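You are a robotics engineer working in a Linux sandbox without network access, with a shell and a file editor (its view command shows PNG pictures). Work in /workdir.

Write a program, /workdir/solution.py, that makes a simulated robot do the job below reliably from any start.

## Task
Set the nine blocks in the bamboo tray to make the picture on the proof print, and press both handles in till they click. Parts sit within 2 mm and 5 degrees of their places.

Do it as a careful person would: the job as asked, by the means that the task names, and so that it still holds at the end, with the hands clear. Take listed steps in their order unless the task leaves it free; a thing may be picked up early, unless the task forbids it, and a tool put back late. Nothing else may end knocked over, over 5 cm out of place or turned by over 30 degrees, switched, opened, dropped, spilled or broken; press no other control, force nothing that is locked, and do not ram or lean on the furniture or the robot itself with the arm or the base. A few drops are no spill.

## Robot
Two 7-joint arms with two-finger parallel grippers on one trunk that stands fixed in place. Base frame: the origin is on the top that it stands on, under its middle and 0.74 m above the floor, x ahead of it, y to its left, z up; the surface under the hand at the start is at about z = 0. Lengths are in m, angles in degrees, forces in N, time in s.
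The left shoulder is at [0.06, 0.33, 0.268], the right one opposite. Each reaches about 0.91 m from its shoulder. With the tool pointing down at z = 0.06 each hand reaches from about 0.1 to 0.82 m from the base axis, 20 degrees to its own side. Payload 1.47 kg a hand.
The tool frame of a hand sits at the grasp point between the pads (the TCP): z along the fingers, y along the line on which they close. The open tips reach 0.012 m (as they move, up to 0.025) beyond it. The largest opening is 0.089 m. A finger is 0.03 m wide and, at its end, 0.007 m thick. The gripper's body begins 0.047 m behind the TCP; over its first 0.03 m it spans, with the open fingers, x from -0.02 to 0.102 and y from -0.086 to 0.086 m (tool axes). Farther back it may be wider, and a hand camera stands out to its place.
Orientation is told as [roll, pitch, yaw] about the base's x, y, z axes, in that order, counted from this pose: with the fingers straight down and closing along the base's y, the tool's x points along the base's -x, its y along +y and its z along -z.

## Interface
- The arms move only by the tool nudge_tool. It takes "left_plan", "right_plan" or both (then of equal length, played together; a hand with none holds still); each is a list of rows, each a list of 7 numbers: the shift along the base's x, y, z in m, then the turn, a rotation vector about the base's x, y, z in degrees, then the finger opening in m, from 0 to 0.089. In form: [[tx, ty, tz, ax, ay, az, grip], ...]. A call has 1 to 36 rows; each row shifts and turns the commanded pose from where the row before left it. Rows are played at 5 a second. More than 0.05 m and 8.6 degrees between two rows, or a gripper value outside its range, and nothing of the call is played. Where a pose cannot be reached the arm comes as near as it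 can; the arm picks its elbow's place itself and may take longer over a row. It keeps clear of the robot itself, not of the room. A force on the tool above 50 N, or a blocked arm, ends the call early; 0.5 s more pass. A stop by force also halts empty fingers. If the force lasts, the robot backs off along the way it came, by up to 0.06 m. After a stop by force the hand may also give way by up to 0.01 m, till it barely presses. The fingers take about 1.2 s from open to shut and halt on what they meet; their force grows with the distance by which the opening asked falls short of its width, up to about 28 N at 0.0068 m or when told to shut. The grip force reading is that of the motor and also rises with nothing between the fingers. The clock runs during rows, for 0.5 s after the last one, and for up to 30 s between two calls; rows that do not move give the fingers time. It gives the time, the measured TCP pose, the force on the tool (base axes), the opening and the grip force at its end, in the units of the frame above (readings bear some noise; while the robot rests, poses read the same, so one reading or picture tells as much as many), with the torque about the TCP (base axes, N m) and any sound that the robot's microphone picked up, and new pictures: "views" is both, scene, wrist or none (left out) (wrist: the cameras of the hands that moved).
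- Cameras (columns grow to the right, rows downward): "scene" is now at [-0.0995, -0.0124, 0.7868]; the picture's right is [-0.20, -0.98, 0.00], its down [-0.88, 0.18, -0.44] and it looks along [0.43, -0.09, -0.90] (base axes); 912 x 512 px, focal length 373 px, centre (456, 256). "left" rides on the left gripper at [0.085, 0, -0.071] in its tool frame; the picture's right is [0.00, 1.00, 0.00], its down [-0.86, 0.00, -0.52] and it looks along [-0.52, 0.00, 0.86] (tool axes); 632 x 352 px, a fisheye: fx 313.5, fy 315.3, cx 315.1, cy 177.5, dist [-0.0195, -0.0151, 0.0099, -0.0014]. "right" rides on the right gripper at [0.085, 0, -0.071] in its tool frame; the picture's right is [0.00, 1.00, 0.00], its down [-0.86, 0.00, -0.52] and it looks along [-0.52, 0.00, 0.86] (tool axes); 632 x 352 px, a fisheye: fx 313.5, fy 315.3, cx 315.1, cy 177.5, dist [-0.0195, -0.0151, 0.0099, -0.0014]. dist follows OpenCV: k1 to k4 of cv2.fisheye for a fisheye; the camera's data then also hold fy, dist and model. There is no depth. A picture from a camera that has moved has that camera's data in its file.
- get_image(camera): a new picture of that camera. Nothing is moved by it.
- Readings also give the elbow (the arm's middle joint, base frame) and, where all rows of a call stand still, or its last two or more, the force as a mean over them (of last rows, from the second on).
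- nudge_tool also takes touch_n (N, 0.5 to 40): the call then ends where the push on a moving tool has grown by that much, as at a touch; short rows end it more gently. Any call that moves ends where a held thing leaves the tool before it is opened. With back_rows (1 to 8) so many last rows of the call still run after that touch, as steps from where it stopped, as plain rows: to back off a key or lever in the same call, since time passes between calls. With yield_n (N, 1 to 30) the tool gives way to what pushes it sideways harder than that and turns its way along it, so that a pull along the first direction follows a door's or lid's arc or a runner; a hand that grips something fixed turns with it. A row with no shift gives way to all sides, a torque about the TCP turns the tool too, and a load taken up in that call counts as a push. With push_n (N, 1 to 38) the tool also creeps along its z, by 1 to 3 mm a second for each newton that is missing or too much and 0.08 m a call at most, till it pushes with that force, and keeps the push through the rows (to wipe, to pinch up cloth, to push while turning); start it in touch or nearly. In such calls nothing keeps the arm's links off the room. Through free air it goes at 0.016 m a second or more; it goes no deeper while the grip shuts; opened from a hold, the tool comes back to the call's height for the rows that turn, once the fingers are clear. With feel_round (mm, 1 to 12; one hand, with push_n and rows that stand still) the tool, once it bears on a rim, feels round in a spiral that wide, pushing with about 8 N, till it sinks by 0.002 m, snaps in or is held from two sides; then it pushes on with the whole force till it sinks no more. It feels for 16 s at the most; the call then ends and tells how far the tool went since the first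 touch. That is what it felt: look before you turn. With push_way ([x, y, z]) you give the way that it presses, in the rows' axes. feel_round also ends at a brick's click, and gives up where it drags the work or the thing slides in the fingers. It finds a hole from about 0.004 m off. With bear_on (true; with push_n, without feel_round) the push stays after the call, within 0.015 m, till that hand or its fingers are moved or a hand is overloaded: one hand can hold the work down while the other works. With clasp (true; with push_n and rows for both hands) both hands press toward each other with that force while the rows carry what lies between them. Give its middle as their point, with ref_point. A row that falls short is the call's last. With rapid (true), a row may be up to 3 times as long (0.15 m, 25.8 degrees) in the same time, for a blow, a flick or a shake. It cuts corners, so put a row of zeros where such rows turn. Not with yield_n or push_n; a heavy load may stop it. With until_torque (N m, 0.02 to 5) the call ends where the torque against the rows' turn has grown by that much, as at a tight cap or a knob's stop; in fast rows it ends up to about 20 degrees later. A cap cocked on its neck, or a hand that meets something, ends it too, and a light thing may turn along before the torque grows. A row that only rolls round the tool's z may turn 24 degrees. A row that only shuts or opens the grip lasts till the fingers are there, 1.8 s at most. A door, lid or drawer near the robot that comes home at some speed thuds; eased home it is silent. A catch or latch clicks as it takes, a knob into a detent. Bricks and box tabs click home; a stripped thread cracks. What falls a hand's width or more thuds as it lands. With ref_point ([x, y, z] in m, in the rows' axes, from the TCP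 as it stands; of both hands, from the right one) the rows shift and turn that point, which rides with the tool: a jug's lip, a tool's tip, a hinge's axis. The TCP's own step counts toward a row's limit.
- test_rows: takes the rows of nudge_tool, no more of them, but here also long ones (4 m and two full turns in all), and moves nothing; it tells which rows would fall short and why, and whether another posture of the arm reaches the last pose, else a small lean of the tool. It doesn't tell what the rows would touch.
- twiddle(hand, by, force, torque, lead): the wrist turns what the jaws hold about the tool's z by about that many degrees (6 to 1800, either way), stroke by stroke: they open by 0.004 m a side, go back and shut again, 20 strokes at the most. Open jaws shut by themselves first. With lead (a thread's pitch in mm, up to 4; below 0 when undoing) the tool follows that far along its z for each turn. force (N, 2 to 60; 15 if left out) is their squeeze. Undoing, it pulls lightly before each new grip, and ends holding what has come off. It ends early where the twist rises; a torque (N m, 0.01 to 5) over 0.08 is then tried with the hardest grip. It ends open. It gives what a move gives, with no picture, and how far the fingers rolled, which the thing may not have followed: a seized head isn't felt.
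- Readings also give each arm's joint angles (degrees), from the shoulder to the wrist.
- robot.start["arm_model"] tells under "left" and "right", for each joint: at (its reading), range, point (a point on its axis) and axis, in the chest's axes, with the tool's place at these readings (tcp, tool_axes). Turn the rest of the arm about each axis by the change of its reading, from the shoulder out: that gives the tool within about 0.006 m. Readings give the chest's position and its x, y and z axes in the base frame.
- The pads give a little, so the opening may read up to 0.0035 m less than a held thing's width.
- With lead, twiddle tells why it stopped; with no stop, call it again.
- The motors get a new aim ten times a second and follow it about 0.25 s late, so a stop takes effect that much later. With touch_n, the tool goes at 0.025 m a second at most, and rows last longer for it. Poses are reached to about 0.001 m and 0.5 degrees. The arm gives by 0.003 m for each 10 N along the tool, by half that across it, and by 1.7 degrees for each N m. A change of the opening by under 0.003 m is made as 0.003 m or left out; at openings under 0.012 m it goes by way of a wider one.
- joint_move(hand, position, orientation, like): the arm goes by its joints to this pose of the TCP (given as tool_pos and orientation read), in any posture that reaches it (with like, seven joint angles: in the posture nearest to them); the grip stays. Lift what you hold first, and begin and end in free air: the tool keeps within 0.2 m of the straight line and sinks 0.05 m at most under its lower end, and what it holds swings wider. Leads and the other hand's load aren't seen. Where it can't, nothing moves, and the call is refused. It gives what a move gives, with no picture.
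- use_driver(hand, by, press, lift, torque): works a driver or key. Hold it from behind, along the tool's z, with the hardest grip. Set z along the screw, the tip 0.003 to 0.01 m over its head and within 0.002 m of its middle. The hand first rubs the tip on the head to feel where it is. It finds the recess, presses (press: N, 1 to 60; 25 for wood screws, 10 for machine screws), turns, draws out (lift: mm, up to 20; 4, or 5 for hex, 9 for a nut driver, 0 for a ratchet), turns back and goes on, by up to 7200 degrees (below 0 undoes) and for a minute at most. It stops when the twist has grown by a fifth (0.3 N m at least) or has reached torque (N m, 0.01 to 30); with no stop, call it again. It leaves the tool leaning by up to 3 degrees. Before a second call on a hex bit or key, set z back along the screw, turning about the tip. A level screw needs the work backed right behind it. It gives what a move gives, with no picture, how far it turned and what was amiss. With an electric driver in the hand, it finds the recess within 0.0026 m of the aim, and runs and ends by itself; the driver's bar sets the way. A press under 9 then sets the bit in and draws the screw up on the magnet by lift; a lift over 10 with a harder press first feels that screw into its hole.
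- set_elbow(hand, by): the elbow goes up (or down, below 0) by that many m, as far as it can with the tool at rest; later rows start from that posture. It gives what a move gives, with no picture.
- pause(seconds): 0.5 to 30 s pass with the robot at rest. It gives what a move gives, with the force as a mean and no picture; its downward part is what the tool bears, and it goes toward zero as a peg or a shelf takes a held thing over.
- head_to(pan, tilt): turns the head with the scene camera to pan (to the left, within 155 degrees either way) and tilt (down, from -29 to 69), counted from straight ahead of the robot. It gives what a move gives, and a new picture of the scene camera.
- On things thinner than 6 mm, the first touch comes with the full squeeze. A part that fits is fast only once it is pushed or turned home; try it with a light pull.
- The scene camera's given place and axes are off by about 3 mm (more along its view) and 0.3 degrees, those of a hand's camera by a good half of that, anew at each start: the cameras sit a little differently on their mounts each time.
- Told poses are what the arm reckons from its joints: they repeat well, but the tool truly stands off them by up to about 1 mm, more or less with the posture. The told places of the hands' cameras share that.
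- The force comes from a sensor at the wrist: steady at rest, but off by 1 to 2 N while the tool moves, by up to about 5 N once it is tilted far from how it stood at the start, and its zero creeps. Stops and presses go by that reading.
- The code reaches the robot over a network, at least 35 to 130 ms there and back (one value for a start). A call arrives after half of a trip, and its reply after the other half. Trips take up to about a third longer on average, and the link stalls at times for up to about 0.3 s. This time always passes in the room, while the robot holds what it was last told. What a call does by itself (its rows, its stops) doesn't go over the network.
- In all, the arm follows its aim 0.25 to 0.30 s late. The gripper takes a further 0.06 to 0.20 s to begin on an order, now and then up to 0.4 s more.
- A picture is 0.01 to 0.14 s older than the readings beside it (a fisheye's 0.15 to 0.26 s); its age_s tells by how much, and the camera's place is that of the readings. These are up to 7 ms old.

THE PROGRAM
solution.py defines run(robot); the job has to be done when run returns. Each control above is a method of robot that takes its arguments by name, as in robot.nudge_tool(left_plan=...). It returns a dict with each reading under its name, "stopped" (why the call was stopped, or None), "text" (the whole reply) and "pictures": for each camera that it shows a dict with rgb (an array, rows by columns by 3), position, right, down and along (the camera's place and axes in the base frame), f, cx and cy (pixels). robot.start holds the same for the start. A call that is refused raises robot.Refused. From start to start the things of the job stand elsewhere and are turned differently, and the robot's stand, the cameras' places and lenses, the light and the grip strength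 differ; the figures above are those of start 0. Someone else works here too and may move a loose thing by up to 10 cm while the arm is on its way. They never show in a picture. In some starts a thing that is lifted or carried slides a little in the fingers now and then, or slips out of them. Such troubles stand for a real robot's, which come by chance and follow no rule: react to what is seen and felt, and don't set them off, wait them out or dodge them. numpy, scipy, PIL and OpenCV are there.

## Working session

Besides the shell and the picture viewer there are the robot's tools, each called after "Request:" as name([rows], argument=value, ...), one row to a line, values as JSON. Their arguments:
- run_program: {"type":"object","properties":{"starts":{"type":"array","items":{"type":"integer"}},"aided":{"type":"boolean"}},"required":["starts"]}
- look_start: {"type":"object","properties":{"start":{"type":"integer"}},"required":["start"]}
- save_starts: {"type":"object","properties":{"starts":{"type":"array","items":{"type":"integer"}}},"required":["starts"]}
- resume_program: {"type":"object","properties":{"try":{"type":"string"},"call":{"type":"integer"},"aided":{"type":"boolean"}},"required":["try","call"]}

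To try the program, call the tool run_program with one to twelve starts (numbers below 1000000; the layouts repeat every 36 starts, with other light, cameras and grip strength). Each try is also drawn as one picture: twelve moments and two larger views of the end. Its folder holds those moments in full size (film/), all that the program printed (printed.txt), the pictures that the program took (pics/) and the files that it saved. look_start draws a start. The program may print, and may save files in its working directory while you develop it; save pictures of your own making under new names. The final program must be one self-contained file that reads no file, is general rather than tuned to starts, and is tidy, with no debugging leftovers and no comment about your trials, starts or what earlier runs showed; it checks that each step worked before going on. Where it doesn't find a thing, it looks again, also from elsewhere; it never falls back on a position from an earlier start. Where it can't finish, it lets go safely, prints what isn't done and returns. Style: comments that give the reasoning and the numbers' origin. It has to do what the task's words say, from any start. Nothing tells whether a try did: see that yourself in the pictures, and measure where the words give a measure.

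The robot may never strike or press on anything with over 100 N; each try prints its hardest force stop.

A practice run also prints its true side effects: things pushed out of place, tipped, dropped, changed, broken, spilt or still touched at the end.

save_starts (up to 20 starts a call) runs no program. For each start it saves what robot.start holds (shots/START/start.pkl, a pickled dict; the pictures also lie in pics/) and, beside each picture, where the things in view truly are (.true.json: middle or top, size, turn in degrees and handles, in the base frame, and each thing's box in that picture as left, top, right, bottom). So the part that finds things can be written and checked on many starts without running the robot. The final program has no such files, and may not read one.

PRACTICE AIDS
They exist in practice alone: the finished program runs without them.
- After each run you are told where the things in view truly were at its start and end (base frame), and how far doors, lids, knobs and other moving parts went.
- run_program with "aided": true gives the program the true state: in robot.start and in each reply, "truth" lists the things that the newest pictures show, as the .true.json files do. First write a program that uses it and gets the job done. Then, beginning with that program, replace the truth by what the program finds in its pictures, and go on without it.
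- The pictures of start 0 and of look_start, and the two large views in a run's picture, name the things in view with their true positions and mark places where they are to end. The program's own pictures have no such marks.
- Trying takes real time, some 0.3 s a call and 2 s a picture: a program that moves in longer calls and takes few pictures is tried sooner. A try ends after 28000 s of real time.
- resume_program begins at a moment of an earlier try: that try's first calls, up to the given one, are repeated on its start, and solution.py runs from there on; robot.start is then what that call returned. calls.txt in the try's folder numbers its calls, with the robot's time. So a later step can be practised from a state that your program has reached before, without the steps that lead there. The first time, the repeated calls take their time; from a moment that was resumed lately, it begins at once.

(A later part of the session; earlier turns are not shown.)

```bash
cd /workdir && sed -n 1,400p src/p5_task.py
```

```text
# ------------------------------------------------------------------------------------------
# The job
# ------------------------------------------------------------------------------------------
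# at is the tool in the part's frame as the fingers close, held once the part has turned to them.
Grasp = collections.namedtuple('Grasp', 'cost at opening held')
Plan = collections.namedtuple('Plan', 'cost arm grasp')
USUAL_EFFORT = 150           # about what any move to a grasp costs
PASSING, DETOUR = 200, 1000  # the costs of a handover, and of laying a part down in between
TRIES = 8                    # for each part
TIME_LIMIT = 5400            # s: five times what the job takes
NO_POSTURES = np.zeros((0, 7)), np.zeros(0)
LEANS = (0, 12, -12, 24, -24)            # of the hand, about the line on which its fingers close
# For a handover the two hands, each 30 mm wide, share the bar with 4 mm between them. The one
# that takes a lying handle has a finger between the posts, which are 66 mm apart.
GIVING, TAKING = .015, .019
WHOLE_BAR = .0075            # how far the tips go past the bar's middle in a grasp from its top
LYING_BAR = .0043            # and at one that lies: they then stay 2.7 mm over the ground


def pinch(frame, along, depth, lean, width):
    """The tool for a grasp from the frame's +z side, closing along its y. The tips go past the
    origin by depth, along counts toward the hand's camera, and a leaning tip is raised by as
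    much as its corner dips."""
    return (frame @ pose((-along, 0, .0105 * np.sin(np.radians(abs(lean))) - depth))
            @ turn(Y, lean) @ pose(tip_reach(width) * Z, DOWN))


def bar_pinch(roll, yaw, along, depth, lean=0):
    """Across a handle's bar: from its top (roll 0), from a side or from the pegs' end."""
    return pinch(pose(BAR_AT) @ turn(Y, roll) @ turn(Z, yaw), along, depth, lean, Handle.width)


def block_pinch(frame, along=0, lean=0):
    """The tips are 5 mm over its foot, so that they stay 1 mm over the tray when it is seated."""
    return pinch(frame, along, .001, lean, Block.width)


def block_grasps():
    """Upright, wide open and in the middle where there is room."""
    for yaw, lean, along, opening in itertools.product(
            range(0, 360, 90), LEANS, (0, .008, -.008), (.060, .053)):
        at = block_pinch(turn(Z, yaw), along, lean)
        yield Grasp(8 * abs(lean) + 5000 * abs(along) + 40 * (opening < .058), at, opening, at)


def handle_grasps():
    """A standing handle is taken round its whole bar. At one that lies beside something, the
    hand may come in askew, rolled about the bar, and with its tips less deep."""
    standing = [(0, along, lean, WHOLE_BAR, 0) for along in (TAKING, 0) for lean in LEANS]
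    depths = [(LYING_BAR, 0), *itertools.product((LYING_BAR, .0015), (13, -13))]
    lying = [(roll, along, lean, depth, askew) for roll in (90, -90, 180)
             for along, lean in [(GIVING, 0), (-GIVING, 0)] + [(0, lean) for lean in LEANS]
             for depth, askew in depths]
    openings = {.030: 0, .021: 40}       # and their costs
    for (roll, along, lean, depth, askew), yaw, opening in itertools.product(
            standing + lying, (90, -90), openings):
        cost = 8 * (abs(lean) + abs(askew)) + 5000 * (TAKING - abs(along))
        at, held = (bar_pinch(angle, yaw, along, depth, lean) for angle in (roll + askew, roll))
        yield Grasp(cost + openings[opening] + 100 * (depth < LYING_BAR), at, opening, held)
    # Where its bar lies against something it is taken by a post, 4 mm clear of the bar. That is
    # far from its middle, and dearer than nearly all grasps of the bar.
    for y, roll, yaw, opening in itertools.product(
            (-HOLE_Y, HOLE_Y), (90, -90), (0, 180), openings):
        post = pose((0, y, -.010)) @ turn(Y, roll) @ turn(Z, yaw)
        at = pinch(post, 0, LYING_BAR, 0, Handle.width)
        yield Grasp(200 + openings[opening], at, opening, at)


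BLOCK_GRASPS = sorted(block_grasps(), key=cost_of)
HANDLE_GRASPS = sorted(handle_grasps(), key=cost_of)


def taking_grasp(part, in_hand):
    """Where the other hand can take a part from its top that is held from elsewhere, or None."""
    held = inv(in_hand)
    if isinstance(part, Back) and held[2, 2] < 0:
        return block_pinch(squared(held[:3, :3]) @ turn(Z, 90))
    off_middle, across_bar = abs(held[1, 3]), abs(held[1, 2]) < .2
    if isinstance(part, Handle) and held[2, 2] > -.5 and across_bar and off_middle > GIVING / 2:
        along = TAKING + max(GIVING - off_middle, 0)
        return bar_pinch(0, 90 * np.sign(held[1, 3]), along, WHOLE_BAR)
    return None


def over(T, hand, back=Z):
    """The pose from which the hand comes down on T, against the way back."""
    return shifted(T, back * max(CRUISE - bottom(moved_balls(T, hand)), 0) / back[2])


def clearance(T, hand, back, solids):
    """The least gap round the hand on its last 7 cm to T; at the very end it may touch down."""
    poses = np.array([shifted(T, back * way) for way in (.0015, .005, .01, .02, .035, .05, .07)])
    return solids.gap(moved_balls(poses, hand)).min()


class Job(Scene):
    # -- planning -------------------------------------------------------------------------
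    def access(self, arm, T, hand, back, *touched, gap=FINGER_GAP, alone=True):
        """The postures from which the arm can come down on T, and what each would cost. If it
        works alone, the other arm will be parked by then."""
        if tilt(-T[:3, 2]) < 55:
            room = self.room(arm, alone)
            tall = Solids(room.boxes[1:], np.vstack([room.balls, arm.column_balls()]))
            near = clearance(T, hand, back, TABLE + self.parts(*touched))
            wide = clearance(T, hand, back, tall)
            if near > gap and wide > .006:
                above = over(T, hand, back)
                q, cost = arm.approach([above, T], room, hand)
                return q, (cost + 1e5 * max(.004 - near, 0) + 1e4 * max(.025 - wide, 0)
                           + self.shun(arm, T) + self.shun(arm, above))
        return NO_POSTURES

    def grasp_access(self, arm, part, grasp, gap=FINGER_GAP):
        T, hand = part.pose @ grasp.at, arm.hand_balls(grasp.opening)
        # The tips reach 2.5 mm farther as they close, and must not brush over another part then.
        tips = moved_balls(T @ pose(.0025 * Z), hand[hand[:, 2] > hand[:, 2].max() - .003])
        if self.parts(part, self.tray, self.board).gap(tips) < gap:
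            return NO_POSTURES
        return self.access(arm, T, hand, -T[:3, 2], part, gap=gap)

    def seat_access(self, arm, part, in_hand, seat):
        hand = np.vstack([arm.hand_balls(part.release), moved_balls(in_hand, part.outline)])
        T = self.tray.pose @ seat @ inv(in_hand)
        return self.access(arm, T, hand, Z, part, self.tray, self.board)

    def onward_costs(self, arm, part, in_hand, q):
        """What it will cost to seat the part once it is held like that, from each posture."""
        taken, costs = taking_grasp(part, in_hand), [np.full(len(q), DETOUR)]
        for seat in part.seats:
            if taken is None:
                ends, cost = self.seat_access(arm, part, in_hand, seat)
                extra = np.maximum(ways(q, ends, True) - USUAL_EFFORT, 0)
                costs.append((extra + cost).min(1, initial=np.inf))
            else:
                _, cost = self.seat_access(self.other(arm), part, inv(taken), seat)
                costs.append(np.full(len(q), PASSING + cost.min(initial=np.inf)))
        return np.min(costs, 0)

    def plan(self, part):
        """The best arm and grasp. One that can't seat the part comes last: it only serves to
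        lay the part down where there is more room."""
        best = Plan(np.inf, None, None)
        grasps = HANDLE_GRASPS if part in self.handles else BLOCK_GRASPS
        for grasp, arm in itertools.product(grasps, self.arms):
            least = grasp.cost + self.using(arm, part.pose[:3, 3]) + (0 if part.seats else DETOUR)
            if least + USUAL_EFFORT < best.cost:
                q, cost = self.grasp_access(arm, part, grasp)
                cost = least + np.maximum(cost + ways(arm.q, q, False)[0], USUAL_EFFORT)
                if cost.min(initial=np.inf) < best.cost:
                    cost += self.onward_costs(arm, part, inv(grasp.held), q) if part.seats else 0
                    best = min(best, Plan(cost.min(), arm, grasp), key=cost_of)
        return best

    # -- touching a part ------------------------------------------------------------------
    def finger_plan(self, part, arms, alone=True):
        """The best way to set the shut fingers on the middle of its top: cost, arm, tool pose."""
        top = apply(part.pose, part.heart) + (BAR[0] if part in self.handles else BLOCK[2]) * Z
        along = unit(part.pose[:3, 1] * (1, 1, 0))
        frame, options = pose(top, np.c_[np.cross(along, Z), along, Z]), []
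        for arm, yaw, lean in itertools.product(arms, range(0, 360, 90), (0, 25, -25)):
            T = pinch(frame @ turn(Z, yaw), 0, 0, lean, 0)
            cost = arm.effort(*self.access(arm, T, arm.hand_balls(0), Z, part, alone=alone))
            options.append((cost + self.using(arm, top) + 20 * abs(lean), arm, T))
        return min(options, key=cost_of)

    def finger_on(self, part, arms, alone=True):
        """Set the shut fingers on it, lightly. Returns the arm, and how much too high it met it."""
        cost, arm, T = self.finger_plan(part, arms, alone)
        if cost == np.inf:
            raise Trouble(f'no finger can get at the {part.name}')
        if alone:
            self.park(self.other(arm))
        self.go(arm, over(T, arm.hand_balls(0)), T)
        self.grip(arm, 0)
        # In motion the force reads up to 2 N off, so 3 N is the lightest touch that is sure.
        for height, step, force in ((.009, .015, 6), (-.006, .001, 3)):
            if self.line(arm, shifted(T, height * Z), step, touch_n=force)['stopped']:
                return arm, arm.tool[2, 3] - T[2, 3]
        self.setbacks.append((arm, T))
        raise Trouble(f'the finger did not meet the {part.name}')

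    def drag_free(self, part):
        """Where no grasp fits, a finger tip draws the part to the nearest place where one does."""
        start, others, options = part.pose, self.parts(part) + MAST, []
        outline = moved_balls(start, part.outline) + (0, 0, .005, 0)     # low edges don't stop it
        for far, angle in lattice((.003, .02, .045), range(0, 360, 45)):
            way = apply(turn(Z, angle), far * X)
            gap = min(others.gap(outline + np.r_[share * way, 0]) for share in (.5, 1))
            if gap > min(others.gap(outline), 0) - .001:
                part.pose = shifted(start, way)
                options.append((self.plan(part).cost + 2000 * far, way))
        part.pose = start
        cost, way = min(options, key=cost_of, default=(np.inf, None))
        if cost == np.inf:
            raise Trouble(f'there is no room to take the {part.name}')
        arm, _ = self.finger_on(part, self.arms)
        self.line(arm, shifted(arm.aim, -.0015 * Z))         # some 3 N, for the friction
        self.line(arm, shifted(arm.aim, way), .003, touch_n=12)
        part.pose = shifted(start, way)
        self.rise(arm)

    # -- taking a part --------------------------------------------------------------------
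    def reach_for(self, part):
        """Go over the part, and down once two pictures on the way show it where it was planned."""
        for tries in range(5):
            if not self.find(part):
                raise Trouble(f'the {part.name} is nowhere to be seen')
            _, arm, grasp = self.plan(part)
            if arm is None:
                if tries % 2:        # after a second look
                    self.drag_free(part)
                part.missing, part.blur = True, np.inf
                continue
            T = part.pose @ grasp.at
            try:
                self.park(self.other(arm))
                self.go(arm, over(T, arm.hand_balls(grasp.opening), -T[:3, 2]), T,
                        onward=functools.partial(self.onward_costs, arm, part, inv(grasp.held)))
            except Trouble:
                continue
            self.grip(arm, grasp.opening)
            if self.sees_at(arm, part, grasp):
                self.line(arm, part.pose @ grasp.at @ pose(-.03 * Z), .012)
                if self.sees_at(arm, part, grasp):
                    return arm, grasp
            self.rise(arm)
        raise Trouble(f'the hands could not get at the {part.name}')

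    def sees_at(self, arm, part, grasp):
        """Does a new picture show the part so near its place that the grasp can follow it?"""
        planned = part.pose @ grasp.at
        if self.snap(arm) is not part.seen_in:
            self.setbacks.append((arm, planned))
            part.missing = True
            return False
        off, turned = apart(part.pose @ grasp.at, planned)
        return off < .02 and turned < 15 and len(self.grasp_access(arm, part, grasp, 0)[0]) > 0

    def close_on(self, arm, part, grasp):
        T = part.pose @ grasp.at
        self.line(arm, T @ pose(-.022 * Z))
        self.steer(arm, T, .003, touch_n=4)
        if apart(arm.tool, T)[0] > .003:
            self.setbacks.append((arm, T))
            raise Trouble(f'a finger landed on something beside the {part.name}')
        self.squeeze(arm, part)

    def squeeze(self, arm, part):
        """12 mm under its width gives the full grip, and shows at once when it is gone."""
        self.grip(arm, part.width - .012)
        if abs(arm.width - part.width) > .003:
            self.grip(arm, part.release)
            self.setbacks.append((arm, arm.tool))
            raise Trouble(f'the fingers missed the {part.name}')

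    def holds_fast(self, arm, handle, idle):
        """A handle that stands in the tray may have caught unheard, and must not be carried off
        with it. A light pull tells: a loose one weighs 0.3 N, the full tray bears down with 4 N."""
        for seat in handle.seats:
            off, turned = apart(self.tray.pose @ seat, handle.pose)
            if off < .025 and turned < 25:
                self.line(arm, shifted(arm.aim, .004 * Z), .002)
                if arm.force[2] < idle[2] - 2.5:
                    self.line(arm, shifted(arm.aim, -.004 * Z), .002)
                    self.note_seat(handle, seat)
        return handle.seat is not None

    def pick(self, part):
        """Returns the arm that has lifted it, or None if it proves to be home already."""
        arm, grasp = self.reach_for(part)
        idle = arm.force
        self.close_on(arm, part, grasp)
        if part in self.handles and self.holds_fast(arm, part, idle):
            self.grip(arm, part.release)
            self.rise(arm)
            return None
        arm.load, part.in_hand = part, inv(grasp.held)
        self.line(arm, arm.aim @ pose(-.015 * Z), .005)
        self.rise(arm)
        return arm

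    def fit_load(self, arm, *views):
        """See how the load really sits in the fingers."""
        part = arm.load
        T, support = part.fit_held(part.pose, views, self.screens(part), arm.tool)
        if support < .4:
            raise Trouble(f'the {part.name} is not seen in the fingers')
        part.pose, part.in_hand = T, inv(arm.tool) @ T

    def meeting(self, giver, taken):
        """The giver's pose for a handover: the hands point toward each other, each from its own
        side, as low over the table and as steeply down as their two grasps allow."""
        held, best = inv(giver.load.in_hand), (np.inf, None)
        across = unit(held[:3, 2] - taken[:3, 2])
        side = unit(np.cross(across, held[:3, 1]))
        frame = pose(R=[side, across, np.cross(side, across)])
        hands = [(arm, at, arm.hand_balls(), self.room(arm, True))
                 for arm, at in ((giver, held), (self.other(giver), taken))]
        places = lattice((.26, .32, .38), (-.1, 0, .1), (-25, 0, 25), range(0, 360, 45))
        for x, y, yaw, roll in places:
            H = flat(x, y, 0, yaw + 90 + 90 * giver.outward) @ turn(Y, roll) @ frame
            lowest = min(self.lowest(arm, H @ at) for arm, at, _, _ in hands)
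            H = shifted(H, (CRUISE + .005 - lowest) * Z)
            cost = 3000 * H[2, 3] + 20 * max(tilt(-(H @ at)[:3, 2]) for _, at, _, _ in hands)
            for arm, at, hand, room in hands:
                if cost + USUAL_EFFORT < best[0]:
                    T = H @ at
                    cost += arm.effort(*arm.approach([T @ pose(-.07 * Z), T], room, hand))
                    cost += 1e4 * max(.04 - clearance(T, hand, -T[:3, 2], room), 0)
                    cost += self.shun(arm, T)
                else:
                    cost = np.inf
            best = min(best, (cost, H @ held), key=cost_of)
        if best[1] is None:
            raise Trouble('there is no room for a handover')
        return best[1]

    def hand_over(self, giver):
        """A lying handle is taken from its side, a face-down block from its back, and with that
        grasp it can't be set down the right way up. So the other hand takes it by its top."""
        taker, part = self.other(giver), giver.load
        taken, opening = taking_grasp(part, part.in_hand), part.width + .016
        T = self.meeting(giver, taken)
        self.go(giver, T, T @ pose(-.07 * Z))
        self.go(taker, part.pose @ taken @ pose(-.07 * Z), part.pose @ taken)
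        self.grip(taker, opening)
        self.fit_load(giver, self.snap(taker))
        taken = taking_grasp(part, part.in_hand)
        if taken is None:
            raise Trouble(f'the {part.name} has shifted in the fingers')
        self.close_on(taker, part, Grasp(0, taken, opening, taken))
        giver.unload()
        taker.load, part.in_hand = part, inv(taken)
        self.grip(giver, opening)
        self.park(giver)
        return taker

    # -- setting it down ------------------------------------------------------------------
    def touch_down(self, arm, T, below):
        """Come down on T, in steps that take out the tool's offset, and on till it touches."""
        for height in (.007, .0045, .002):
            self.steer(arm, shifted(T, height * Z), .004, touch_n=6)
        self.steer(arm, shifted(T, -below * Z), .001, touch_n=3)

    def free_place(self, arm):
        """The tool's pose with the load 5 mm over a free part of the board, lying the way up
        that it is nearest to, and with 25 mm all round for the fingers that take it up again."""
        part, options = arm.load, []
        upright = squared(DOWN @ part.in_hand[:3, :3])
        outline, others = moved_balls(upright, part.outline), self.parts(part, self.board)
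        hand = np.vstack([arm.hand_balls(part.release), moved_balls(part.in_hand, part.outline)])
        height = BOARD_TOP - HOLDER_TOP - bottom(outline) + .005
        for x, y, yaw in lattice(np.arange(-.57, -.05, .06), (-.05, 0, .05), range(0, 360, 60)):
            place = self.board.pose @ flat(x, y, height, yaw)
            if others.gap(moved_balls(place, outline)) > .025:
                T = place @ upright @ inv(part.in_hand)
                cost = arm.effort(*self.access(arm, T, hand, Z, part))
                options.append((cost + 1000 * abs(place[1, 3]), T))
        cost, T = min(options, key=cost_of, default=(np.inf, None))
        if cost == np.inf:
            raise Trouble(f'there is no room to lay the {part.name} down')
        return T

    def set_aside(self, arm):
        """Lay the load down in a free place, or else the way that it was lifted."""
        for _ in range(3):
            with contextlib.suppress(Trouble):
                self.park(self.other(arm))
                T = self.free_place(arm)
                self.go(arm, over(T, arm.hand_balls()), T)
                down = shifted(arm.aim, -self.lowest(arm) * Z)
                break
        else:
            down = self.lifted(arm, 0)
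        self.line(arm, down, .003, touch_n=3)
        self.grip(arm, arm.unload().release)

    def view_of_tray(self, arm):
        view = self.snap(arm)
        if view is not self.tray.seen_in:
            raise Trouble('the tray is not where it was')
        return view

    def sight_block(self, arm, height):
        """One picture of both block and tray, so that the camera's own errors drop out. The
        block's height over the tray tells how far along the line of sight it is."""
        block, view = arm.load, self.view_of_tray(arm)
        self.fit_load(arm, view)
        seen = bottom(moved_balls(inv(self.tray.pose) @ block.pose, block.outline))
        middle = view.at_height(block.pose[:3, 3], block.pose[2, 3] + height - seen)
        block.pose = pose(middle, block.pose[:3, :3])
        block.in_hand = inv(arm.tool) @ block.pose

    def bring_viewer(self, arm):
        """The hand's own camera looks along the bar; the other hand's is to look across it."""
        handle, along = arm.load, (-BAR[1], -HOLE_Y, HOLE_Y, BAR[1])
        points = apply(handle.pose, lattice([0], along, (-.02, 0, .02)))
        for distance, angles in ((.20, (0, 20, -20)), (.24, (0, 25, -25, 50, -50))):
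            directions = [(handle.pose @ turn(Z, side + angle) @ turn(Y, lean))[:3, 2]
                          for side in (0, 180) for angle in angles for lean in (42, 52)]
```

```bash
cd /workdir && sed -n 400,660p src/p5_task.py; cat t_steep.py exp_res.py exp_edge.py exp0.py
```

```text
                          for side in (0, 180) for angle in angles for lean in (42, 52)]
            if self.aim_camera(points, distance, directions):
                break

    def both_views(self, arm):
        """Each picture is tied to the tray that it shows, so that the two arms' errors drop out."""
        side = self.snap(self.other(arm))
        usable = side is self.tray.seen_in and not self.parked(self.other(arm))
        from_tray = inv(self.tray.pose) @ side.pose
        own = self.view_of_tray(arm)
        return [side.changed(pose=self.tray.pose @ from_tray), own] if usable else [own]

    def sight_handle(self, arm):
        views = self.both_views(arm)
        self.fit_load(arm, views[0])
        self.fit_load(arm, *views)

    def drops_in(self, arm, seat):
        """The pegs have 0.25 mm of play, but chamfered ends. Between fingers that are 2.5 mm
        loose on each side the handle can't topple, and finds the holes by its own weight."""
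        in_hand, held, handle = arm.load.in_hand, arm.load.pose, arm.unload()
        self.grip(arm, handle.width + .005)
        views, others = self.both_views(arm), self.screens(handle)
        dropped = self.tray.pose @ pose((PEG_LENGTH - LOOSE_DEPTH) * Z) @ seat
        if handle.support_at(dropped, views, others) > .8 * handle.support_at(held, views, others):
            handle.pose = dropped
            return True
        self.squeeze(arm, handle)
        arm.load, handle.in_hand, handle.missing = handle, in_hand, False
        return False

    def seat(self, arm):
        """Put the load into its pocket, or its holes, and let go. Returns the seat."""
        part, is_block = arm.load, isinstance(arm.load, Block)
        costs = [arm.effort(*self.seat_access(arm, part, part.in_hand, seat))
                 for seat in part.seats]
        if min(costs) == np.inf:
            raise Trouble(f'the {part.name} cannot be seated from this grasp')
        seat = part.seats[np.argmin(costs)]
        T = self.tray.pose @ seat @ inv(part.in_hand)
        self.go(arm, over(T, arm.hand_balls()), T)
        view = self.view_of_tray(arm)
        if is_block:
            self.fit_load(arm, view)
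        # It is first set on the rim, 2.5 mm aside: that tells the tool's height when it is not in.
        on_rim = pose(part.depth * Z) @ seat
        T = self.tray.pose @ on_rim @ inv(part.in_hand) @ pose(.0025 * Y)
        self.line(arm, shifted(T, .012 * Z), .01, touch_n=6)
        self.touch_down(arm, T, .007)
        rim = arm.tool[2, 3]
        if not is_block:
            self.bring_viewer(arm)
        # Should two tries at the sighted place fail, the next ones feel round it, by its play.
        for beside in .0007 * np.array([0 * X, 0 * X, X, -X, Y, -Y]):
            if is_block:
                self.sight_block(arm, arm.tool[2, 3] - rim)
            else:
                self.sight_handle(arm)
            T = self.tray.pose @ on_rim @ inv(part.in_hand) @ pose(beside)
            self.line(arm, shifted(arm.aim, (rim + .005 - arm.tool[2, 3]) * Z))
            self.touch_down(arm, T, part.depth + .003)
            sunk = (self.clicked or arm.tool[2, 3] < rim - .6 * part.depth
                    or not is_block and self.drops_in(arm, seat))
            if sunk:
                break
            if arm.tool[2, 3] > rim + .6 * part.depth:       # it has slid down between the fingers
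                rim = arm.tool[2, 3]
        if arm.load:
            arm.unload()
        self.grip(arm, part.release)
        self.line(arm, shifted(arm.aim, .03 * Z), .006)
        if not sunk:
            raise Trouble(f'the {part.name} does not go in')
        return seat

    # -- clicking a handle home -----------------------------------------------------------
    def hold_tray(self, arm, seat):
        """Where a handle juts out over the board's edge, pressing it would tip the tray. A finger
        that just touches a block at the far end prevents that."""
        if abs((inv(self.board.pose) @ self.tray.pose @ seat)[1, 3]) > BOARD[1]:
            far = [self.tiles[row, 0 if seat[0, 3] > 0 else 2] for row in range(3)]
            block = min(far, key=lambda block: cost_of(self.finger_plan(block, [arm], False)))
            with contextlib.suppress(Trouble):
                self.finger_on(block, [arm], False)

    def press(self, arm):
        """Press down till something clicks, and ease off again. A catch takes up to 40 N, and
        the robot stops at 50. The arm gives by 3 to 7 mm for each 10 N, and sideways too. A
        slanted push jams the pegs, so each step of 2 mm also takes back what the tool has
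        strayed and what pushes it aside (1.5 mm for each 10 N)."""
        touch, idle, way = arm.tool[:3, 3], arm.force, 0 * Z
        while not self.clicked:
            push, moved = arm.force - idle, arm.tool[:3, 3] - touch
            if push[2] >= 42 or moved[2] <= -.006 or way[2] < -.04:
                break
            step = (.00015 * push - moved) * (1, 1, 0) - .002 * Z
            way += step
            if self.line(arm, shifted(arm.aim, step))['stopped']:
                break
        self.line(arm, shifted(arm.aim, .005 * Z - way), .004)

    def press_home(self, arm, handle, seat):
        """Press on the bar's middle with the shut fingers. A light touch first tells by its
        height that the pegs are in their holes: on the rim it would stand 7 mm higher."""
        top = self.tray.pose @ seat @ pose(BAR_AT + BAR[2] * Z)
        T = min((pinch(top @ turn(Z, yaw), 0, 0, 0, 0) for yaw in (90, -90)),
                key=lambda T: apart(T, arm.tool)[1])
        self.line(arm, shifted(T, .02 * Z), opening=0)
        self.grip(arm, 0)
        self.line(arm, shifted(T, -.005 * Z), .002, touch_n=3)
        if abs(arm.tool[2, 3] - T[2, 3]) > .004:
            raise Trouble(f'the {handle.name} is not in its holes')
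        if not self.clicked:
            self.hold_tray(self.other(arm), seat)
            self.press(arm)
        if not self.clicked:
            raise Trouble(f'the {handle.name} does not click')

    # -- one part, from where it lies to where it belongs ---------------------------------
    def place(self, part):
        if not (arm := self.pick(part)):
            return
        if taking_grasp(part, part.in_hand) is not None:
            arm = self.hand_over(arm)
        self.clicked = False         # a weak catch may take at the first light touch
        seat = self.seat(arm)
        if isinstance(part, Handle):
            self.press_home(arm, part, seat)
        self.note_seat(part, seat)
        if isinstance(part, Block):
            self.confirm([part], self.snap(arm))
        self.rise(arm)

    def confirm(self, blocks, view=None):
        """A block is to be done again if none of four views shows it in its pocket, the right
        way round; glare can spoil any one of them."""
        for _ in range(4):
            if blocks and self.find(self.tray):
                points = np.vstack([apply(block.pose, block.outline[::9, :3]) for block in blocks])
                view = view or self.look_at(points, .27)
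                if view and view is self.tray.seen_in:
                    blocks = [block for block in blocks if not block.shows_at(block.pose, view)]
                view = None
        for block in blocks:
            self.note_seat(block, None)

    def turn_over(self):
        """Which block it is, and how it is turned, shows once it lies face up."""
        try:
            self.set_aside(self.hand_over(self.pick(self.back)))
            self.back.missing = True
        finally:
            for block in self.blocks:
                if block.missing and self.back.pose is not None:
                    block.pose = pose(self.back.pose[:3, 3])

    def note_seat(self, part, seat):
        part.seat, part.missing = seat, seat is None
        part.pose = part.pose if seat is None else self.tray.pose @ seat
        self.tray.fill([thing for thing in self.things if thing.seat is not None])

    # -- the whole job --------------------------------------------------------------------
    def free_hands(self):
        """Lay down whatever is held, and bring both hands up clear of the parts."""
        for arm in sorted(self.arms, key=lambda arm: arm.load is not None):
            with contextlib.suppress(Slip):
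                if arm.load:
                    self.set_aside(arm)
            if arm.width > arm.opening + .003:
                self.grip(arm, min(arm.width + .006, OPEN))
            self.rise(arm)

    def next_part(self, todo, failures):
        """From right to left, so that the arms change over once. A part that costs as much as
        several moves is in a tight place, and waits till those round it are gone."""
        if not self.back.missing and failures[self.back] < TRIES:
            return self.back
        ready = sorted((part for part in todo if not part.missing),
                       key=lambda part: (failures[part], part.pose[1, 3]))
        cost = functools.cache(lambda part: self.plan(part).cost)
        return next((part for part in ready if cost(part) < 550), None) or min(
            ready, key=lambda part: min(cost(part), 3 * DETOUR) + DETOUR * failures[part],
            default=todo[0])

    def set_all(self, parts):
        failures, sought = collections.Counter(), set()
        while todo := [part for part in parts if part.seat is None and failures[part] < TRIES]:
            if self.time > TIME_LIMIT:
                raise Trouble('it is taking too long')
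            # What is missing may lie in the way of the rest, so it is looked for first.
            sought |= {part for part in todo if part not in sought and not self.find(part)}
            if not any(self.find(self.tray) for _ in range(2)):
                raise Trouble('the tray is nowhere to be seen')
            part = self.next_part(todo, failures)
            try:
                if part is self.back:
                    sought.clear()
                    failures[part] += 1
                    self.turn_over()
                else:
                    failures[part] += TRIES // 2 if part.missing else 1
                    self.place(part)
            except Slip:
                self.free_hands()
            except Trouble:
                self.setbacks += [(arm, arm.tool) for arm in self.arms if not self.parked(arm)]
                self.free_hands()

    def inspect(self):
        """Look at the blocks, then feel for any that stands proud: on a rim its top is at least
        2.5 mm higher, where the finger tips touch it."""
        self.confirm([block for block in self.blocks if block.seat is not None])
        if self.left_over(self.blocks):
            return
        # One hand feels them all, as the two arms' errors differ.
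        arm = min(self.arms, key=lambda arm: sum(
            min(cost_of(self.finger_plan(block, [arm])), DETOUR) for block in self.blocks))
        heights = {}
        for block in self.blocks:
            with contextlib.suppress(Trouble):
                _, heights[block] = self.finger_on(block, [arm])
        self.rise(arm)
        for block, height in heights.items():
            if height > np.median(list(heights.values())) + .0017:
                self.note_seat(block, None)

    @staticmethod
    def left_over(parts):
        return [part.name for part in parts if part.seat is None]

    def do(self):
        self.read_print()
        self.survey()
        if not self.find(self.board):
            raise Trouble('the board is nowhere to be seen')
        for _ in range(3):
            self.set_all(self.blocks)
            self.inspect()
            if not self.left_over(self.blocks):
                self.set_all(self.handles)
                self.inspect()
                if not self.left_over(self.blocks + self.handles):
                    return
        raise Trouble('three rounds of tries were not enough')


def run(robot):
    job = Job(robot)
    try:
        job.do()
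        print('Done: the nine blocks make the picture, and both handles have clicked home.')
    except Trouble as trouble:
        blocks = ['the blocks'] if job.unread_tiles() else job.left_over(job.blocks)
        print(f'Not done: {trouble}.')
        print('Not in place:', '; '.join(blocks + job.left_over(job.handles)))
    with contextlib.suppress(Trouble):
        job.free_hands()
        for arm in job.arms:
            job.park(arm)
from rp import *
def steep_guesses(self, view, places, keep=3):
    offsets, found = shifts(.012, 9)[:, :3, 3], []
    for place in places:
        fits = []
        for yaw, slope in lattice(range(0, 360, 15), (45, 60, 75, 90)):
            T = flat(*view.at_height(place, .028), yaw) @ turn(X, slope)
            points, side, _ = self.sightlines(T, view, self.marks[self.showing(T, view.eye)][::2])
            a, b = (view.sample(offsets[:, None] + points + way * side) for way in (-.002, .002))
            score = ramp(np.linalg.norm(a - b, axis=-1) / (a.mean(-1) + 60), .03, .2).mean(1)
            fits.append((shifted(T, offsets[score.argmax()]), score.max()))
        found += sorted(fits, key=lambda f: -f[1])[:keep]
    return found
def top_plain(T, view):
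    pts = apply(T, lattice(np.linspace(-.019, .019, 14), [BLOCK[1]], np.linspace(-.003, .003, 3))).reshape(14, 3, 3)
    face = view.sample(pts, blurred(view.rgb, .001 / view.pixel(T[:3, 3])))
    step = np.abs(np.diff(face, 2, 0)).max()
    painted = np.maximum(vividness(face), ramp(chroma(face)[..., 1], -.2, -.1)).mean()
    return ramp(step / (face.max(-1).mean() + 20), .2, .1) * ramp(painted, .5, .9)
def places_of(s, v):
    top = TopView(v, .022, s.print.solids())
    P = [T[:3, 3] for T in painted_patches(v, top, s.back, s.supports())]
    foot = apply(s.print.pose, lattice(np.arange(-.13, .14, .02), [-.124], [.011]))
    return P + list(foot[v.sees(foot) & (v.pixel(foot) < FAR)])
if __name__ == '__main__':
    run = sys.argv[1]; ims = []
    for k in map(int, sys.argv[2:]):
        s, v, x, N = scene_at(run, k, False); t0 = time.time()
        steep = [t for t in x['truth'] if 'block' in t['name'] and 30 < t['tilt'] < 150]
        out = []
        for T, sc in steep_guesses(s.back, v, places_of(s, v)):
            for share in (1.5, 1):
                T, sup, shown = s.back.fit(T, [v], s.screens(s.back), (*BLOCK_SPREAD, 15), share * .005)
            T = s.back.settled(T, v, s.supports(), .03)
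            out.append((sup, shown, sc, top_plain(T, v), T))
        print('view', k, '%.1fs' % (time.time() - t0), len(out), [t['name'][:6] for t in steep if v.sees(np.array([t['centre']]))[0]])
        seen = []
        for sup, shown, sc, pl, T in sorted(out, key=lambda o: -o[0] * ramp(o[1], .4, .7)):
            if any(apart(T, U)[0] < .012 for U in seen) or len(seen) > 4: continue
            seen.append(T)
            t = min([t for t in x['truth'] if 'block' in t['name']], key=lambda t: np.linalg.norm(t['centre'] - T[:3, 3]))
            print('   sup %.2f shown %.2f rough %.2f plain %.2f' % (sup, shown, sc, pl), ps(T), t['name'][:6], t['tilt'], np.round((T[:3, 3] - t['centre']) * 1e3), '*' * bool(t in steep and np.linalg.norm(t['centre'] - T[:3, 3]) < .015))
        ims.append(draw(v, [(s.back, T) for T in seen[:3]], 1))
    while len(ims) % 2: ims.append(0 * ims[0])
    cv2.imwrite('s.png', np.vstack([np.hstack(ims[i:i + 2]) for i in range(0, len(ims), 2)]))

ARM_MODEL = {'left': {'point': [[0.06, 0.33, 0.0], [0.06, 0.33, 0.0], [-0.0378, 0.1843, 0.2347], [0.0086, 0.1911, 0.2583], [0.3372, 0.3147, 0.2627], [0.3372, 0.3147, 0.2627], [0.4056, 0.3477, 0.1656]], 'axis': [[0.0, 0.0, -1.0], [-0.8302, 0.5574, 0.0], [0.3339, 0.4973, -0.8008], [-0.3278, 0.8578, 0.396], [-0.8845, -0.4259, 0.1903], [-0.4337, 0.9011, 0.0009], [0.001, -0.0006, 1.0]], 'range': [[-175.0, 175.0], [-116.0, 118.0], [-175.0, 175.0], [-3.0, 181.0], [-175.0, 175.0], [-95.0, 178.0], [-175.0, 175.0]]}, 'right': {'point': [[0.06, -0.33, 0.0], [0.06, -0.33, 0.0], [0.1496, -0.3082, 0.2781], [0.1881, -0.2757, 0.2632], [0.4659, -0.061, 0.2702], [0.4659, -0.061, 0.2702], [0.5247, -0.0128, 0.1733]], 'axis': [[0.0, 0.0, 1.0], [-0.2362, 0.9717, 0.0], [0.3059, 0.0744, 0.9492], [-0.6081, 0.7823, 0.1347], [0.7568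, 0.6226, -0.1991], [-0.6357, 0.772, -0.0022], [0.002, -0.0012, -1.0]], 'range': [[-175.0, 175.0], [-116.0, 118.0], [-175.0, 175.0], [-3.0, 181.0], [-175.0, 175.0], [-95.0, 178.0], [-175.0, 175.0]]}}
_run2 = run
def run(robot):
    if robot.start['time'] > 0:
        print('resumed', robot.start['left_tool_pos'], robot.start['right_tool_pos'], robot.start['stopped'], list(robot.start)[-4:])
        r = robot.nudge_tool(left_plan=[[0, 0, 0, 0, 0, 0, .089]] * 8, right_plan=[[0, 0, 0, 0, 0, 0, .089]] * 8)
        r['pictures'] = {s: robot.get_image(camera=s)['pictures'][s] for s in ('left', 'right')}
        r['arm_model'] = ARM_MODEL
        robot.start = r
    _run2(robot)
def stand_up(self, block, x, y, yaw, ground):
    """dev: put a block on its edge"""
    self.find(block)
    global BLOCK_GRASPS
    keep = BLOCK_GRASPS
    BLOCK_GRASPS = [Grasp(0, at, .060, at) for at in (block_pinch(turn(Z, a), -.008 * np.sign(l), l) for a in range(0, 360, 90) for l in (42, -42))]
    arm = self.pick(block); BLOCK_GRASPS = keep
    options = []
    for q, dy in itertools.product(range(0, 360, 90), (0, 20, -20, 40, -40)):
        B = flat(x, y, ground + .023 + .004, yaw + dy) @ turn(Y, 90) @ turn(Z, q)
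        T = B @ inv(block.in_hand)
        options.append((arm.effort(*self.access(arm, T, arm.hand_balls(), Z, block)) + abs(dy) * 5, T))
    c, T = min(options, key=cost_of); log('STAND', c)
    if c == np.inf: return self.set_aside(arm)
    self.go(arm, over(T, arm.hand_balls()), T)
    self.line(arm, shifted(T, -.008 * Z), .003, touch_n=3)
    self.grip(arm, .06); arm.unload(); block.missing = False
    self.line(arm, arm.aim @ pose(-.04 * Z), .005); self.rise(arm)
def do(self):
    self.read_print(); self.survey()
    T = self.tiles
    for b, args in ((T[2, 2], (.33, .22, 180, .011)), (T[1, 1], (.22, .10, 90, .011)), (T[0, 1], (.40, .33, -90, .011))):
        try: stand_up(self, b, *args)
        except (Trouble, Slip) as e: self.free_hands()
    log('STOOD', [(t['name'], t['centre'], t.get('tilt')) for t in S['truth']])
    for x, y in ((.47, .06), (.33, .22), (.22, .1), (.4, .33)) * 2:
        self.look_over(x, y, .3)
    for x, y in ((.47, .06), (.33, .22)):
        for angle in range(0, 360, 60):
            self.look_at(lattice(*[(-.07, 0, .07)] * 2, [.02]) + (x, y, 0), .3, [apply(turn(Z, angle) @ turn(Y, 45), Z)])
    raise Trouble('data only')
Job.do = do
_run = run
TIME_LIMIT = 2200
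def run(robot):
    t0 = time.time(); _run(Spy(robot))
    c = collections.Counter(re.sub(r'block in row \d, column \d', 'block', re.sub(r'handle \d', 'handle', t)).replace('the ', '')[:30] for t in S.get('tr', []))
    log('END views', S['k'], 'real %.0f' % (time.time() - t0), dict(c))
```

```bash
cd /workdir && cat src/p3_motion.py; cat rp.py | head -70
```

```text
# ------------------------------------------------------------------------------------------
# Moving the arms
# ------------------------------------------------------------------------------------------
CEILING_OF_PARTS = .068      # a handle that is seated in the tray, the tallest part, ends at 0.064
CRUISE = .085                # the lowest point of hand and load at the ends of a long move
ARM_GAP, FINGER_GAP = .010, .0015      # kept round the ball outlines, and at the tips in a grasp
JOINT_WEIGHTS = np.array([1, 1, .7, .7, .4, .4, .3])     # about how far each joint moves things


def cost_of(option):
    """Options are tuples that begin with their cost. All costs count in weighted degrees of joint
    motion: each risk is priced at the detour that is worth making to avoid it."""
    return option[0]


def ways(a, b, loaded):
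    """The cost of going from each of the postures a to each of b. To bend the wrist the other
    way tips the hand by some 45 degrees, from where a load that slips falls badly."""
    a, b = np.atleast_2d(a, b)
    flips = a[:, 5:6] * b[:, 5] < 0
    return cdist(a * JOINT_WEIGHTS, b * JOINT_WEIGHTS) + (350 if loaded else 40) * flips


class Trouble(Exception):
    """A step didn't work out; the caller looks again and tries anew."""


class Slip(Exception):
    """The load has left the fingers, so whatever was being done with it is over."""


class Arm(Kinematics):
    def __init__(self, side, start):
        super().__init__(side, start)
        self.side, self.outward = side, np.sign(self.shoulder[1])
        self.opening, self.load = OPEN, None         # the opening asked, and the part held
        self.read(start)
        self.aim = self.tool                         # the commanded pose
        self.waypoints = np.vstack([self.spread_postures((.1, -.2), (.5, .55), 500),
                                    self.spread_postures((-.08, .12), (.12, .22), 80)])
        self.trail = self.q[None]                    # the last route: a way out of a tight place

    def read(self, reply):
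        angles = Rotation.from_euler('xyz', reply[self.side + '_orientation'], degrees=True)
        self.tool = pose(reply[self.side + '_tool_pos'], angles.as_matrix() @ DOWN)
        self.q = np.array(reply[self.side + '_joint angles'])
        self.width = reply[self.side + '_grip_width']
        self.force = np.array(reply[self.side + '_ft_force'])
        if self.load:
            self.load.pose = self.tool @ self.load.in_hand

    def unload(self):
        part, self.load = self.load, None
        part.in_hand, part.blur = None, np.inf
        return part

    def spread_postures(self, low, high, count):
        """Postures to route through, with the hand pointing about down over a stretch of table:
        the work area, or the gap between the mast and the arm's own column."""
        rng, found = np.random.default_rng(0), []
        while len(found) < count:
            place = rng.uniform((*low, .12), (*high, rng.choice((.16, .42)))) * (1, self.outward, 1)
            q = self.solve(varied(flat(*place, rng.uniform(0, 360)) @ pose(R=DOWN),
                                  np.r_[0, 0, 0, rng.normal(0, .15, 3)]), 12)
            q = q[self.slack(q) > 10]
            found += list(rng.permutation(q)[:2])
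        return np.array(found)

    def hand_balls(self, width=None):
        """Gripper and load in the tool's frame; with a width, the bare gripper at that opening."""
        balls = [BODY_BALLS, finger_balls(self.width if width is None else width)]
        if self.load and width is None:
            balls.append(moved_balls(self.load.in_hand, self.load.outline))
        return np.vstack(balls)

    def solids(self, spare=0.):
        """The whole arm as an obstacle, its links made thicker by spare."""
        links, hand = self.arm_balls(self.q)[0][0] + (0, 0, 0, spare), self.hand_balls()
        return Solids(moved_boxes(self.tool, finger_boxes(self.width)),
                      np.vstack([links, moved_balls(self.tool, hand[hand[:, 3] > 0])]))

    def own_gap(self, links, hand):
        """Distance of the wrist and the hand from this arm's own column and upper arm."""
        outer = np.concatenate([links[:, -len(LINK_BALLS[-1]):], hand[:, hand[0, :, 3] > 0]], 1)
        upper = links[:, :len(LINK_BALLS[0]) + len(LINK_BALLS[1])]
        between = np.linalg.norm(outer[:, :, None, :3] - upper[:, None, :, :3], axis=-1)
        return np.minimum((between - outer[:, :, None, 3] - upper[:, None, :, 3]).min((1, 2)),
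                          Solids(balls=self.column_balls()).gap(np.concatenate([outer, hand], 1)))

    def links_gap(self, links, hand, solids):
        """How far the links keep from the solids, from the arm itself and over all the parts."""
        over_parts = bottom(links) - CEILING_OF_PARTS
        return np.min([solids.gap(links), self.own_gap(links, hand), over_parts], 0)

    def strain(self, q):
        """A cost for postures that joint_move may refuse or alter: the elbow folded up, stuck
        out to either side, or low."""
        elbow = self.links(q)[2][:, :3, 3] - self.shoulder
        return (6 * np.maximum(q[:, 3] - 150, 0) + 1500 * np.maximum(np.abs(elbow[:, 1]) - .18, 0)
                + .6 * np.maximum(np.abs(q[:, 1]) - 50, 0) ** 2)

    def postures(self, T, solids, hand):
        """The postures that reach T with the links clear, and how awkward each one is."""
        q = self.solve(T, 4)
        q = q[self.slack(q) > 5]
        if not len(q):
            return q, np.zeros(0)
        hands = np.broadcast_to(moved_balls(T, hand), (len(q), *hand.shape))
        gap = self.links_gap(self.arm_balls(q)[0], hands, solids)
        # The controller shifts the elbow a little during rows: so room to spare counts, and
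        # so does distance from the joint limits, a stretched elbow and a straight wrist.
        room = np.min([self.slack(q), q[:, 3] - 20, np.abs(q[:, 5]) - 10], 0)
        cost = 3 * np.maximum(25 - room, 0) + 2000 * np.maximum(.05 - gap, 0) + self.strain(q)
        return q[gap > ARM_GAP], cost[gap > ARM_GAP]

    def approach(self, poses, solids, hand):
        """Like postures, for the first pose, if the arm can go on from it to the others."""
        q, cost = self.postures(poses[-1], solids, hand)
        for T in poses[-2::-1]:
            if not len(q):
                break
            before, own = self.postures(T, solids, hand)
            jump = cdist(before, q, 'chebyshev')
            onward = np.where(jump < 25, cost, np.inf).min(1, initial=np.inf)
            q, cost = before[onward < np.inf], np.maximum(own, onward)[onward < np.inf]
        return q, cost

    def effort(self, q, cost):
        """The cost of the best of some postures, with the way there."""
        return np.min(cost + ways(self.q, q, self.load), initial=np.inf)

    def room_and_fall(self, q, solids):
        """For each posture: the room that is left over the gaps to be kept, and how far a load
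        would fall. Behind the robot's feet it would miss the table."""
        links, tool = self.arm_balls(q)
        hand = moved_balls(tool, self.hand_balls())
        gap = np.minimum(self.links_gap(links, hand, solids), solids.gap(hand))
        fall = bottom(hand) + TABLE_HEIGHT * (tool[:, 0, 3] < -.09)
        return np.minimum(gap - ARM_GAP, bottom(hand) - CEILING_OF_PARTS), fall * bool(self.load)

    def route(self, goals, cost, solids):
        """Postures from here to the best goal, joined by clear straight lines in joint space.
        Lines are checked only once they lie on the shortest route."""
        best = np.argsort(cost + ways(self.q, goals, self.load)[0])
        best = best[np.unique(np.round(goals[best] / 25), axis=0, return_index=True)[1]]
        nodes = np.vstack([self.q, goals[best], self.trail, self.waypoints])
        ends = np.arange(1, 1 + len(best))
        room, fall = self.room_and_fall(nodes, solids)
        # Each stop costs a little, and more so where a load that slips would fall far.
        toll = 10 + self.strain(nodes) / 2 + 600 * np.maximum(fall - .12, 0)
        direct = ways(nodes, nodes, self.load)
        length = direct + toll[:, None]
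        length[:, 1 + len(best):][:, room[1 + len(best):] < 0] = np.inf
        clear = set()
        for _ in range(300):
            far, before = dijkstra(length, indices=0, return_predecessors=True)
            path = [ends[np.argmin(far[ends] + cost[best])]]
            if far[path[0]] == np.inf:
                break
            while path[0]:
                path.insert(0, before[path[0]])
            unchecked = [pair for pair in zip(path, path[1:]) if pair not in clear]
            for a, b in unchecked:
                steps = int(np.abs((nodes[b] - nodes[a]) * JOINT_WEIGHTS).sum() / 2.5) + 2
                line = np.linspace(nodes[a], nodes[b], steps)
                room_on_line, fall_on_line = self.room_and_fall(line, solids)
                # An end that is already tight may be left, or reached, by a line no tighter.
                if room_on_line.min() < min(0, room[a], room[b]) - .001:
                    length[a, b] = np.inf
                    # Lines that pass close by the same posture are likely blocked as well.
                    via = ways(line[room_on_line.argmin()], nodes, self.load)
                    length += 30 * (via + via.T < direct + 3)
                    break
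                clear.add((a, b))
                if (higher := fall_on_line.max() - max(fall[a], fall[b])) > .06:
                    length[a, b] += 200 + 1500 * higher
                    break
            else:
                self.trail = nodes[path]
                return self.trail
        raise Trouble(f'no clear way for the {self.side} arm')


class Mover:
    """The robot's calls, with the readings kept."""

    def __init__(self, robot):
        self.robot = robot
        self.arms = self.left, self.right = Arm('left', robot.start), Arm('right', robot.start)
        self.clicked, self.time = False, 0.

    def other(self, arm):
        return self.right if arm is self.left else self.left

    def call(self, control, **arguments):
        try:
            reply = getattr(self.robot, control)(**arguments)
        except self.robot.Refused as refusal:
            raise Trouble(f'{control} was refused: {refusal}') from None
        for arm in self.arms:
            arm.read(reply)
            # Rows count from the commanded pose; after a stop that is no longer where they led.
            off, turned = apart(arm.aim, arm.tool)
            if reply['stopped'] or off > .003 or turned > 2:
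                arm.aim = arm.tool
        self.time = reply['time']
        self.clicked |= bool(re.search('heard:.*(snap|click)', reply['text']))
        lost = 'held thing left' in str(reply['stopped'])
        for arm in self.arms:
            # The pads give by 3.5 mm at most, so an opening 5 mm short has nothing in it.
            if arm.load and (lost or arm.width < arm.load.width - .005):
                part = arm.unload()
                part.missing = True
                raise Slip(f'the {part.name} slipped out of the fingers')
        return reply

    def swing(self, arm, route):
        """Follow a route. joint_move picks its own way, so it is given short pieces, and none
        that tips a load by the 30 degrees that it refuses."""
        for a, b in zip(route, route[1:]):
            pointing = arm.links(np.linspace(a, b, 21))[-1][:, :3, 2]
            tipping = 20 * np.degrees(np.linalg.norm(np.diff(pointing, axis=0), axis=1).max())
            pieces = max(np.abs((b - a) * JOINT_WEIGHTS).max() / 35, tipping / 26 * bool(arm.load))
            stops = np.linspace(a, b, int(pieces) + 2)
            for since, q in zip(stops, stops[1:]):
                if stopped := self.turn_joints(arm, since, q)['stopped']:
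                    self.turn_joints(arm, arm.q, since)     # away from what it met, as it came
                    raise Trouble(f'the {arm.side} arm was stopped on its way: {stopped}')
                T = arm.links(q)[-1][0]
                off, turned = apart(arm.tool, T)
                if off > .005 or turned > 3 or np.abs(arm.q - q).max() > 30:
                    raise Trouble(f'the {arm.side} arm did not come out as planned')
                arm.aim = T

    def turn_joints(self, arm, since, q):
        """From one posture to the next. Where joint_move refuses that, it is played as rows."""
        path = arm.links(np.linspace(since, q, 31)[1:])[-1]
        angles = Rotation.from_matrix(path[-1, :3, :3] @ DOWN).as_euler('xyz', degrees=True)
        try:
            return self.call('joint_move', hand=arm.side, position=path[-1, :3, 3].tolist(),
                             orientation=angles.tolist(), like=q.tolist())
        except Trouble:
            return self.play(arm, path)

    def play(self, arm, poses, **options):
        """One row to each of the poses. Rows are played to 0.1 mm, so they are rounded here,
        and each makes up for the rounding of the one before."""
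        rows = []
        for T in poses:
            d = difference(arm.aim, T)
            shift, spin = np.round(d[:3], 4), np.round(np.degrees(d[3:]), 1)
            arm.aim = varied(arm.aim, np.r_[shift, np.radians(spin)])
            rows.append([*shift.tolist(), *spin.tolist(), arm.opening])
        return self.call('nudge_tool', **{arm.side + '_plan': rows}, **options)

    def line(self, arm, T, step=.02, opening=None, **options):
        """Move the tool straight to T, in rows of about that step, of which a call takes 36."""
        arm.opening = arm.opening if opening is None else opening
        way, turned = apart(arm.aim, T)
        shares = np.linspace(0, 1, min(int(max(way / step, turned / 6)), 35) + 2)[1:]
        poses = [varied(arm.aim, share * difference(arm.aim, T)) for share in shares]
        return self.play(arm, poses, **options)

    def grip(self, arm, opening):
        return self.line(arm, arm.aim, opening=opening)

    def steer(self, arm, T, step=.02, **options):
        """Like line, but make up for how far the tool stands off its aim, some 0.5 mm. That
        stays the same for as long as the joints keep turning the same way."""
        return self.line(arm, varied(T, difference(arm.tool, arm.aim)), step, **options)
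from vt import *
exec(compile(open('/workdir/src/p4_scene.py').read(),'p4','exec'))
def scene_at(run,k,prev=True):
    """A Scene with the state before view k (poses from view k-1, seats and loads from k)."""
    v,x=lv(run,k); p=pickle.load(open(f'/workdir/runs/{run}/v{max(k-1,0):03d}.pkl','rb')) if prev else x
    s=Scene.__new__(Scene); s.print,s.tray,s.board=Print(),make_tray(),make_board(); s.handles=[Handle(1),Handle(2)]; s.back=Back()
    s.tiles=get_tiles(run)
    names=dict(zip(['print','tray','board']+COL+['handle 1','handle 2','back'],s.things))
    for n,t in names.items():
        if n in x['things']:
            t.pose,t.missing,t.in_hand,t.seat=x['things'][n]
            if t.in_hand is None and t.seat is None and n in p['things'] and p['things'][n][0] is not None and p['things'][n][2] is None: t.pose,t.missing=p['things'][n][:2]
    s.tray.fill([t for t in s.things if t.seat is not None])
    return s,v,x,names
_T={}
def get_tiles(run):
    if run not in _T:
        for k in range(2,12):
            v,x=lv(run,k+1)
            if 'pink' in x['things']: break
        v,x=lv(run,k); _T[run]=(v,x['things']['print'][0])
    return {(i//3,i%3):b for i,b in enumerate(tiles_from(*_T[run]))}
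def tr(x,name):
    return [t for t in x['truth'] or [] if t['name']==name]
exec(compile(open('/workdir/src/p5_task.py').read(),'p5','exec'))
def job_at(run,k,prev=False):
    """A Job with the state after view k; arms at their start postures unless given."""
    s,v,x,N=scene_at(run,k,prev); d,A=arms(int(run.split('start')[1]))
    J=Job.__new__(Job); vars(J).update(vars(s)); J.arms=J.left,J.right=A['left'],A['right']
    J.walls,J.setbacks,J.chance=Solids(),[],np.random.default_rng(0); J.views={a:v for a in J.arms}
    return J,v,x,N
def ps(T): return '(%.4f %.4f %.4f y%.1f t%.1f)' % (*T[:3, 3], np.degrees(np.arctan2(T[1, 0], T[0, 0])), tilt(T[:3, 2]))
```

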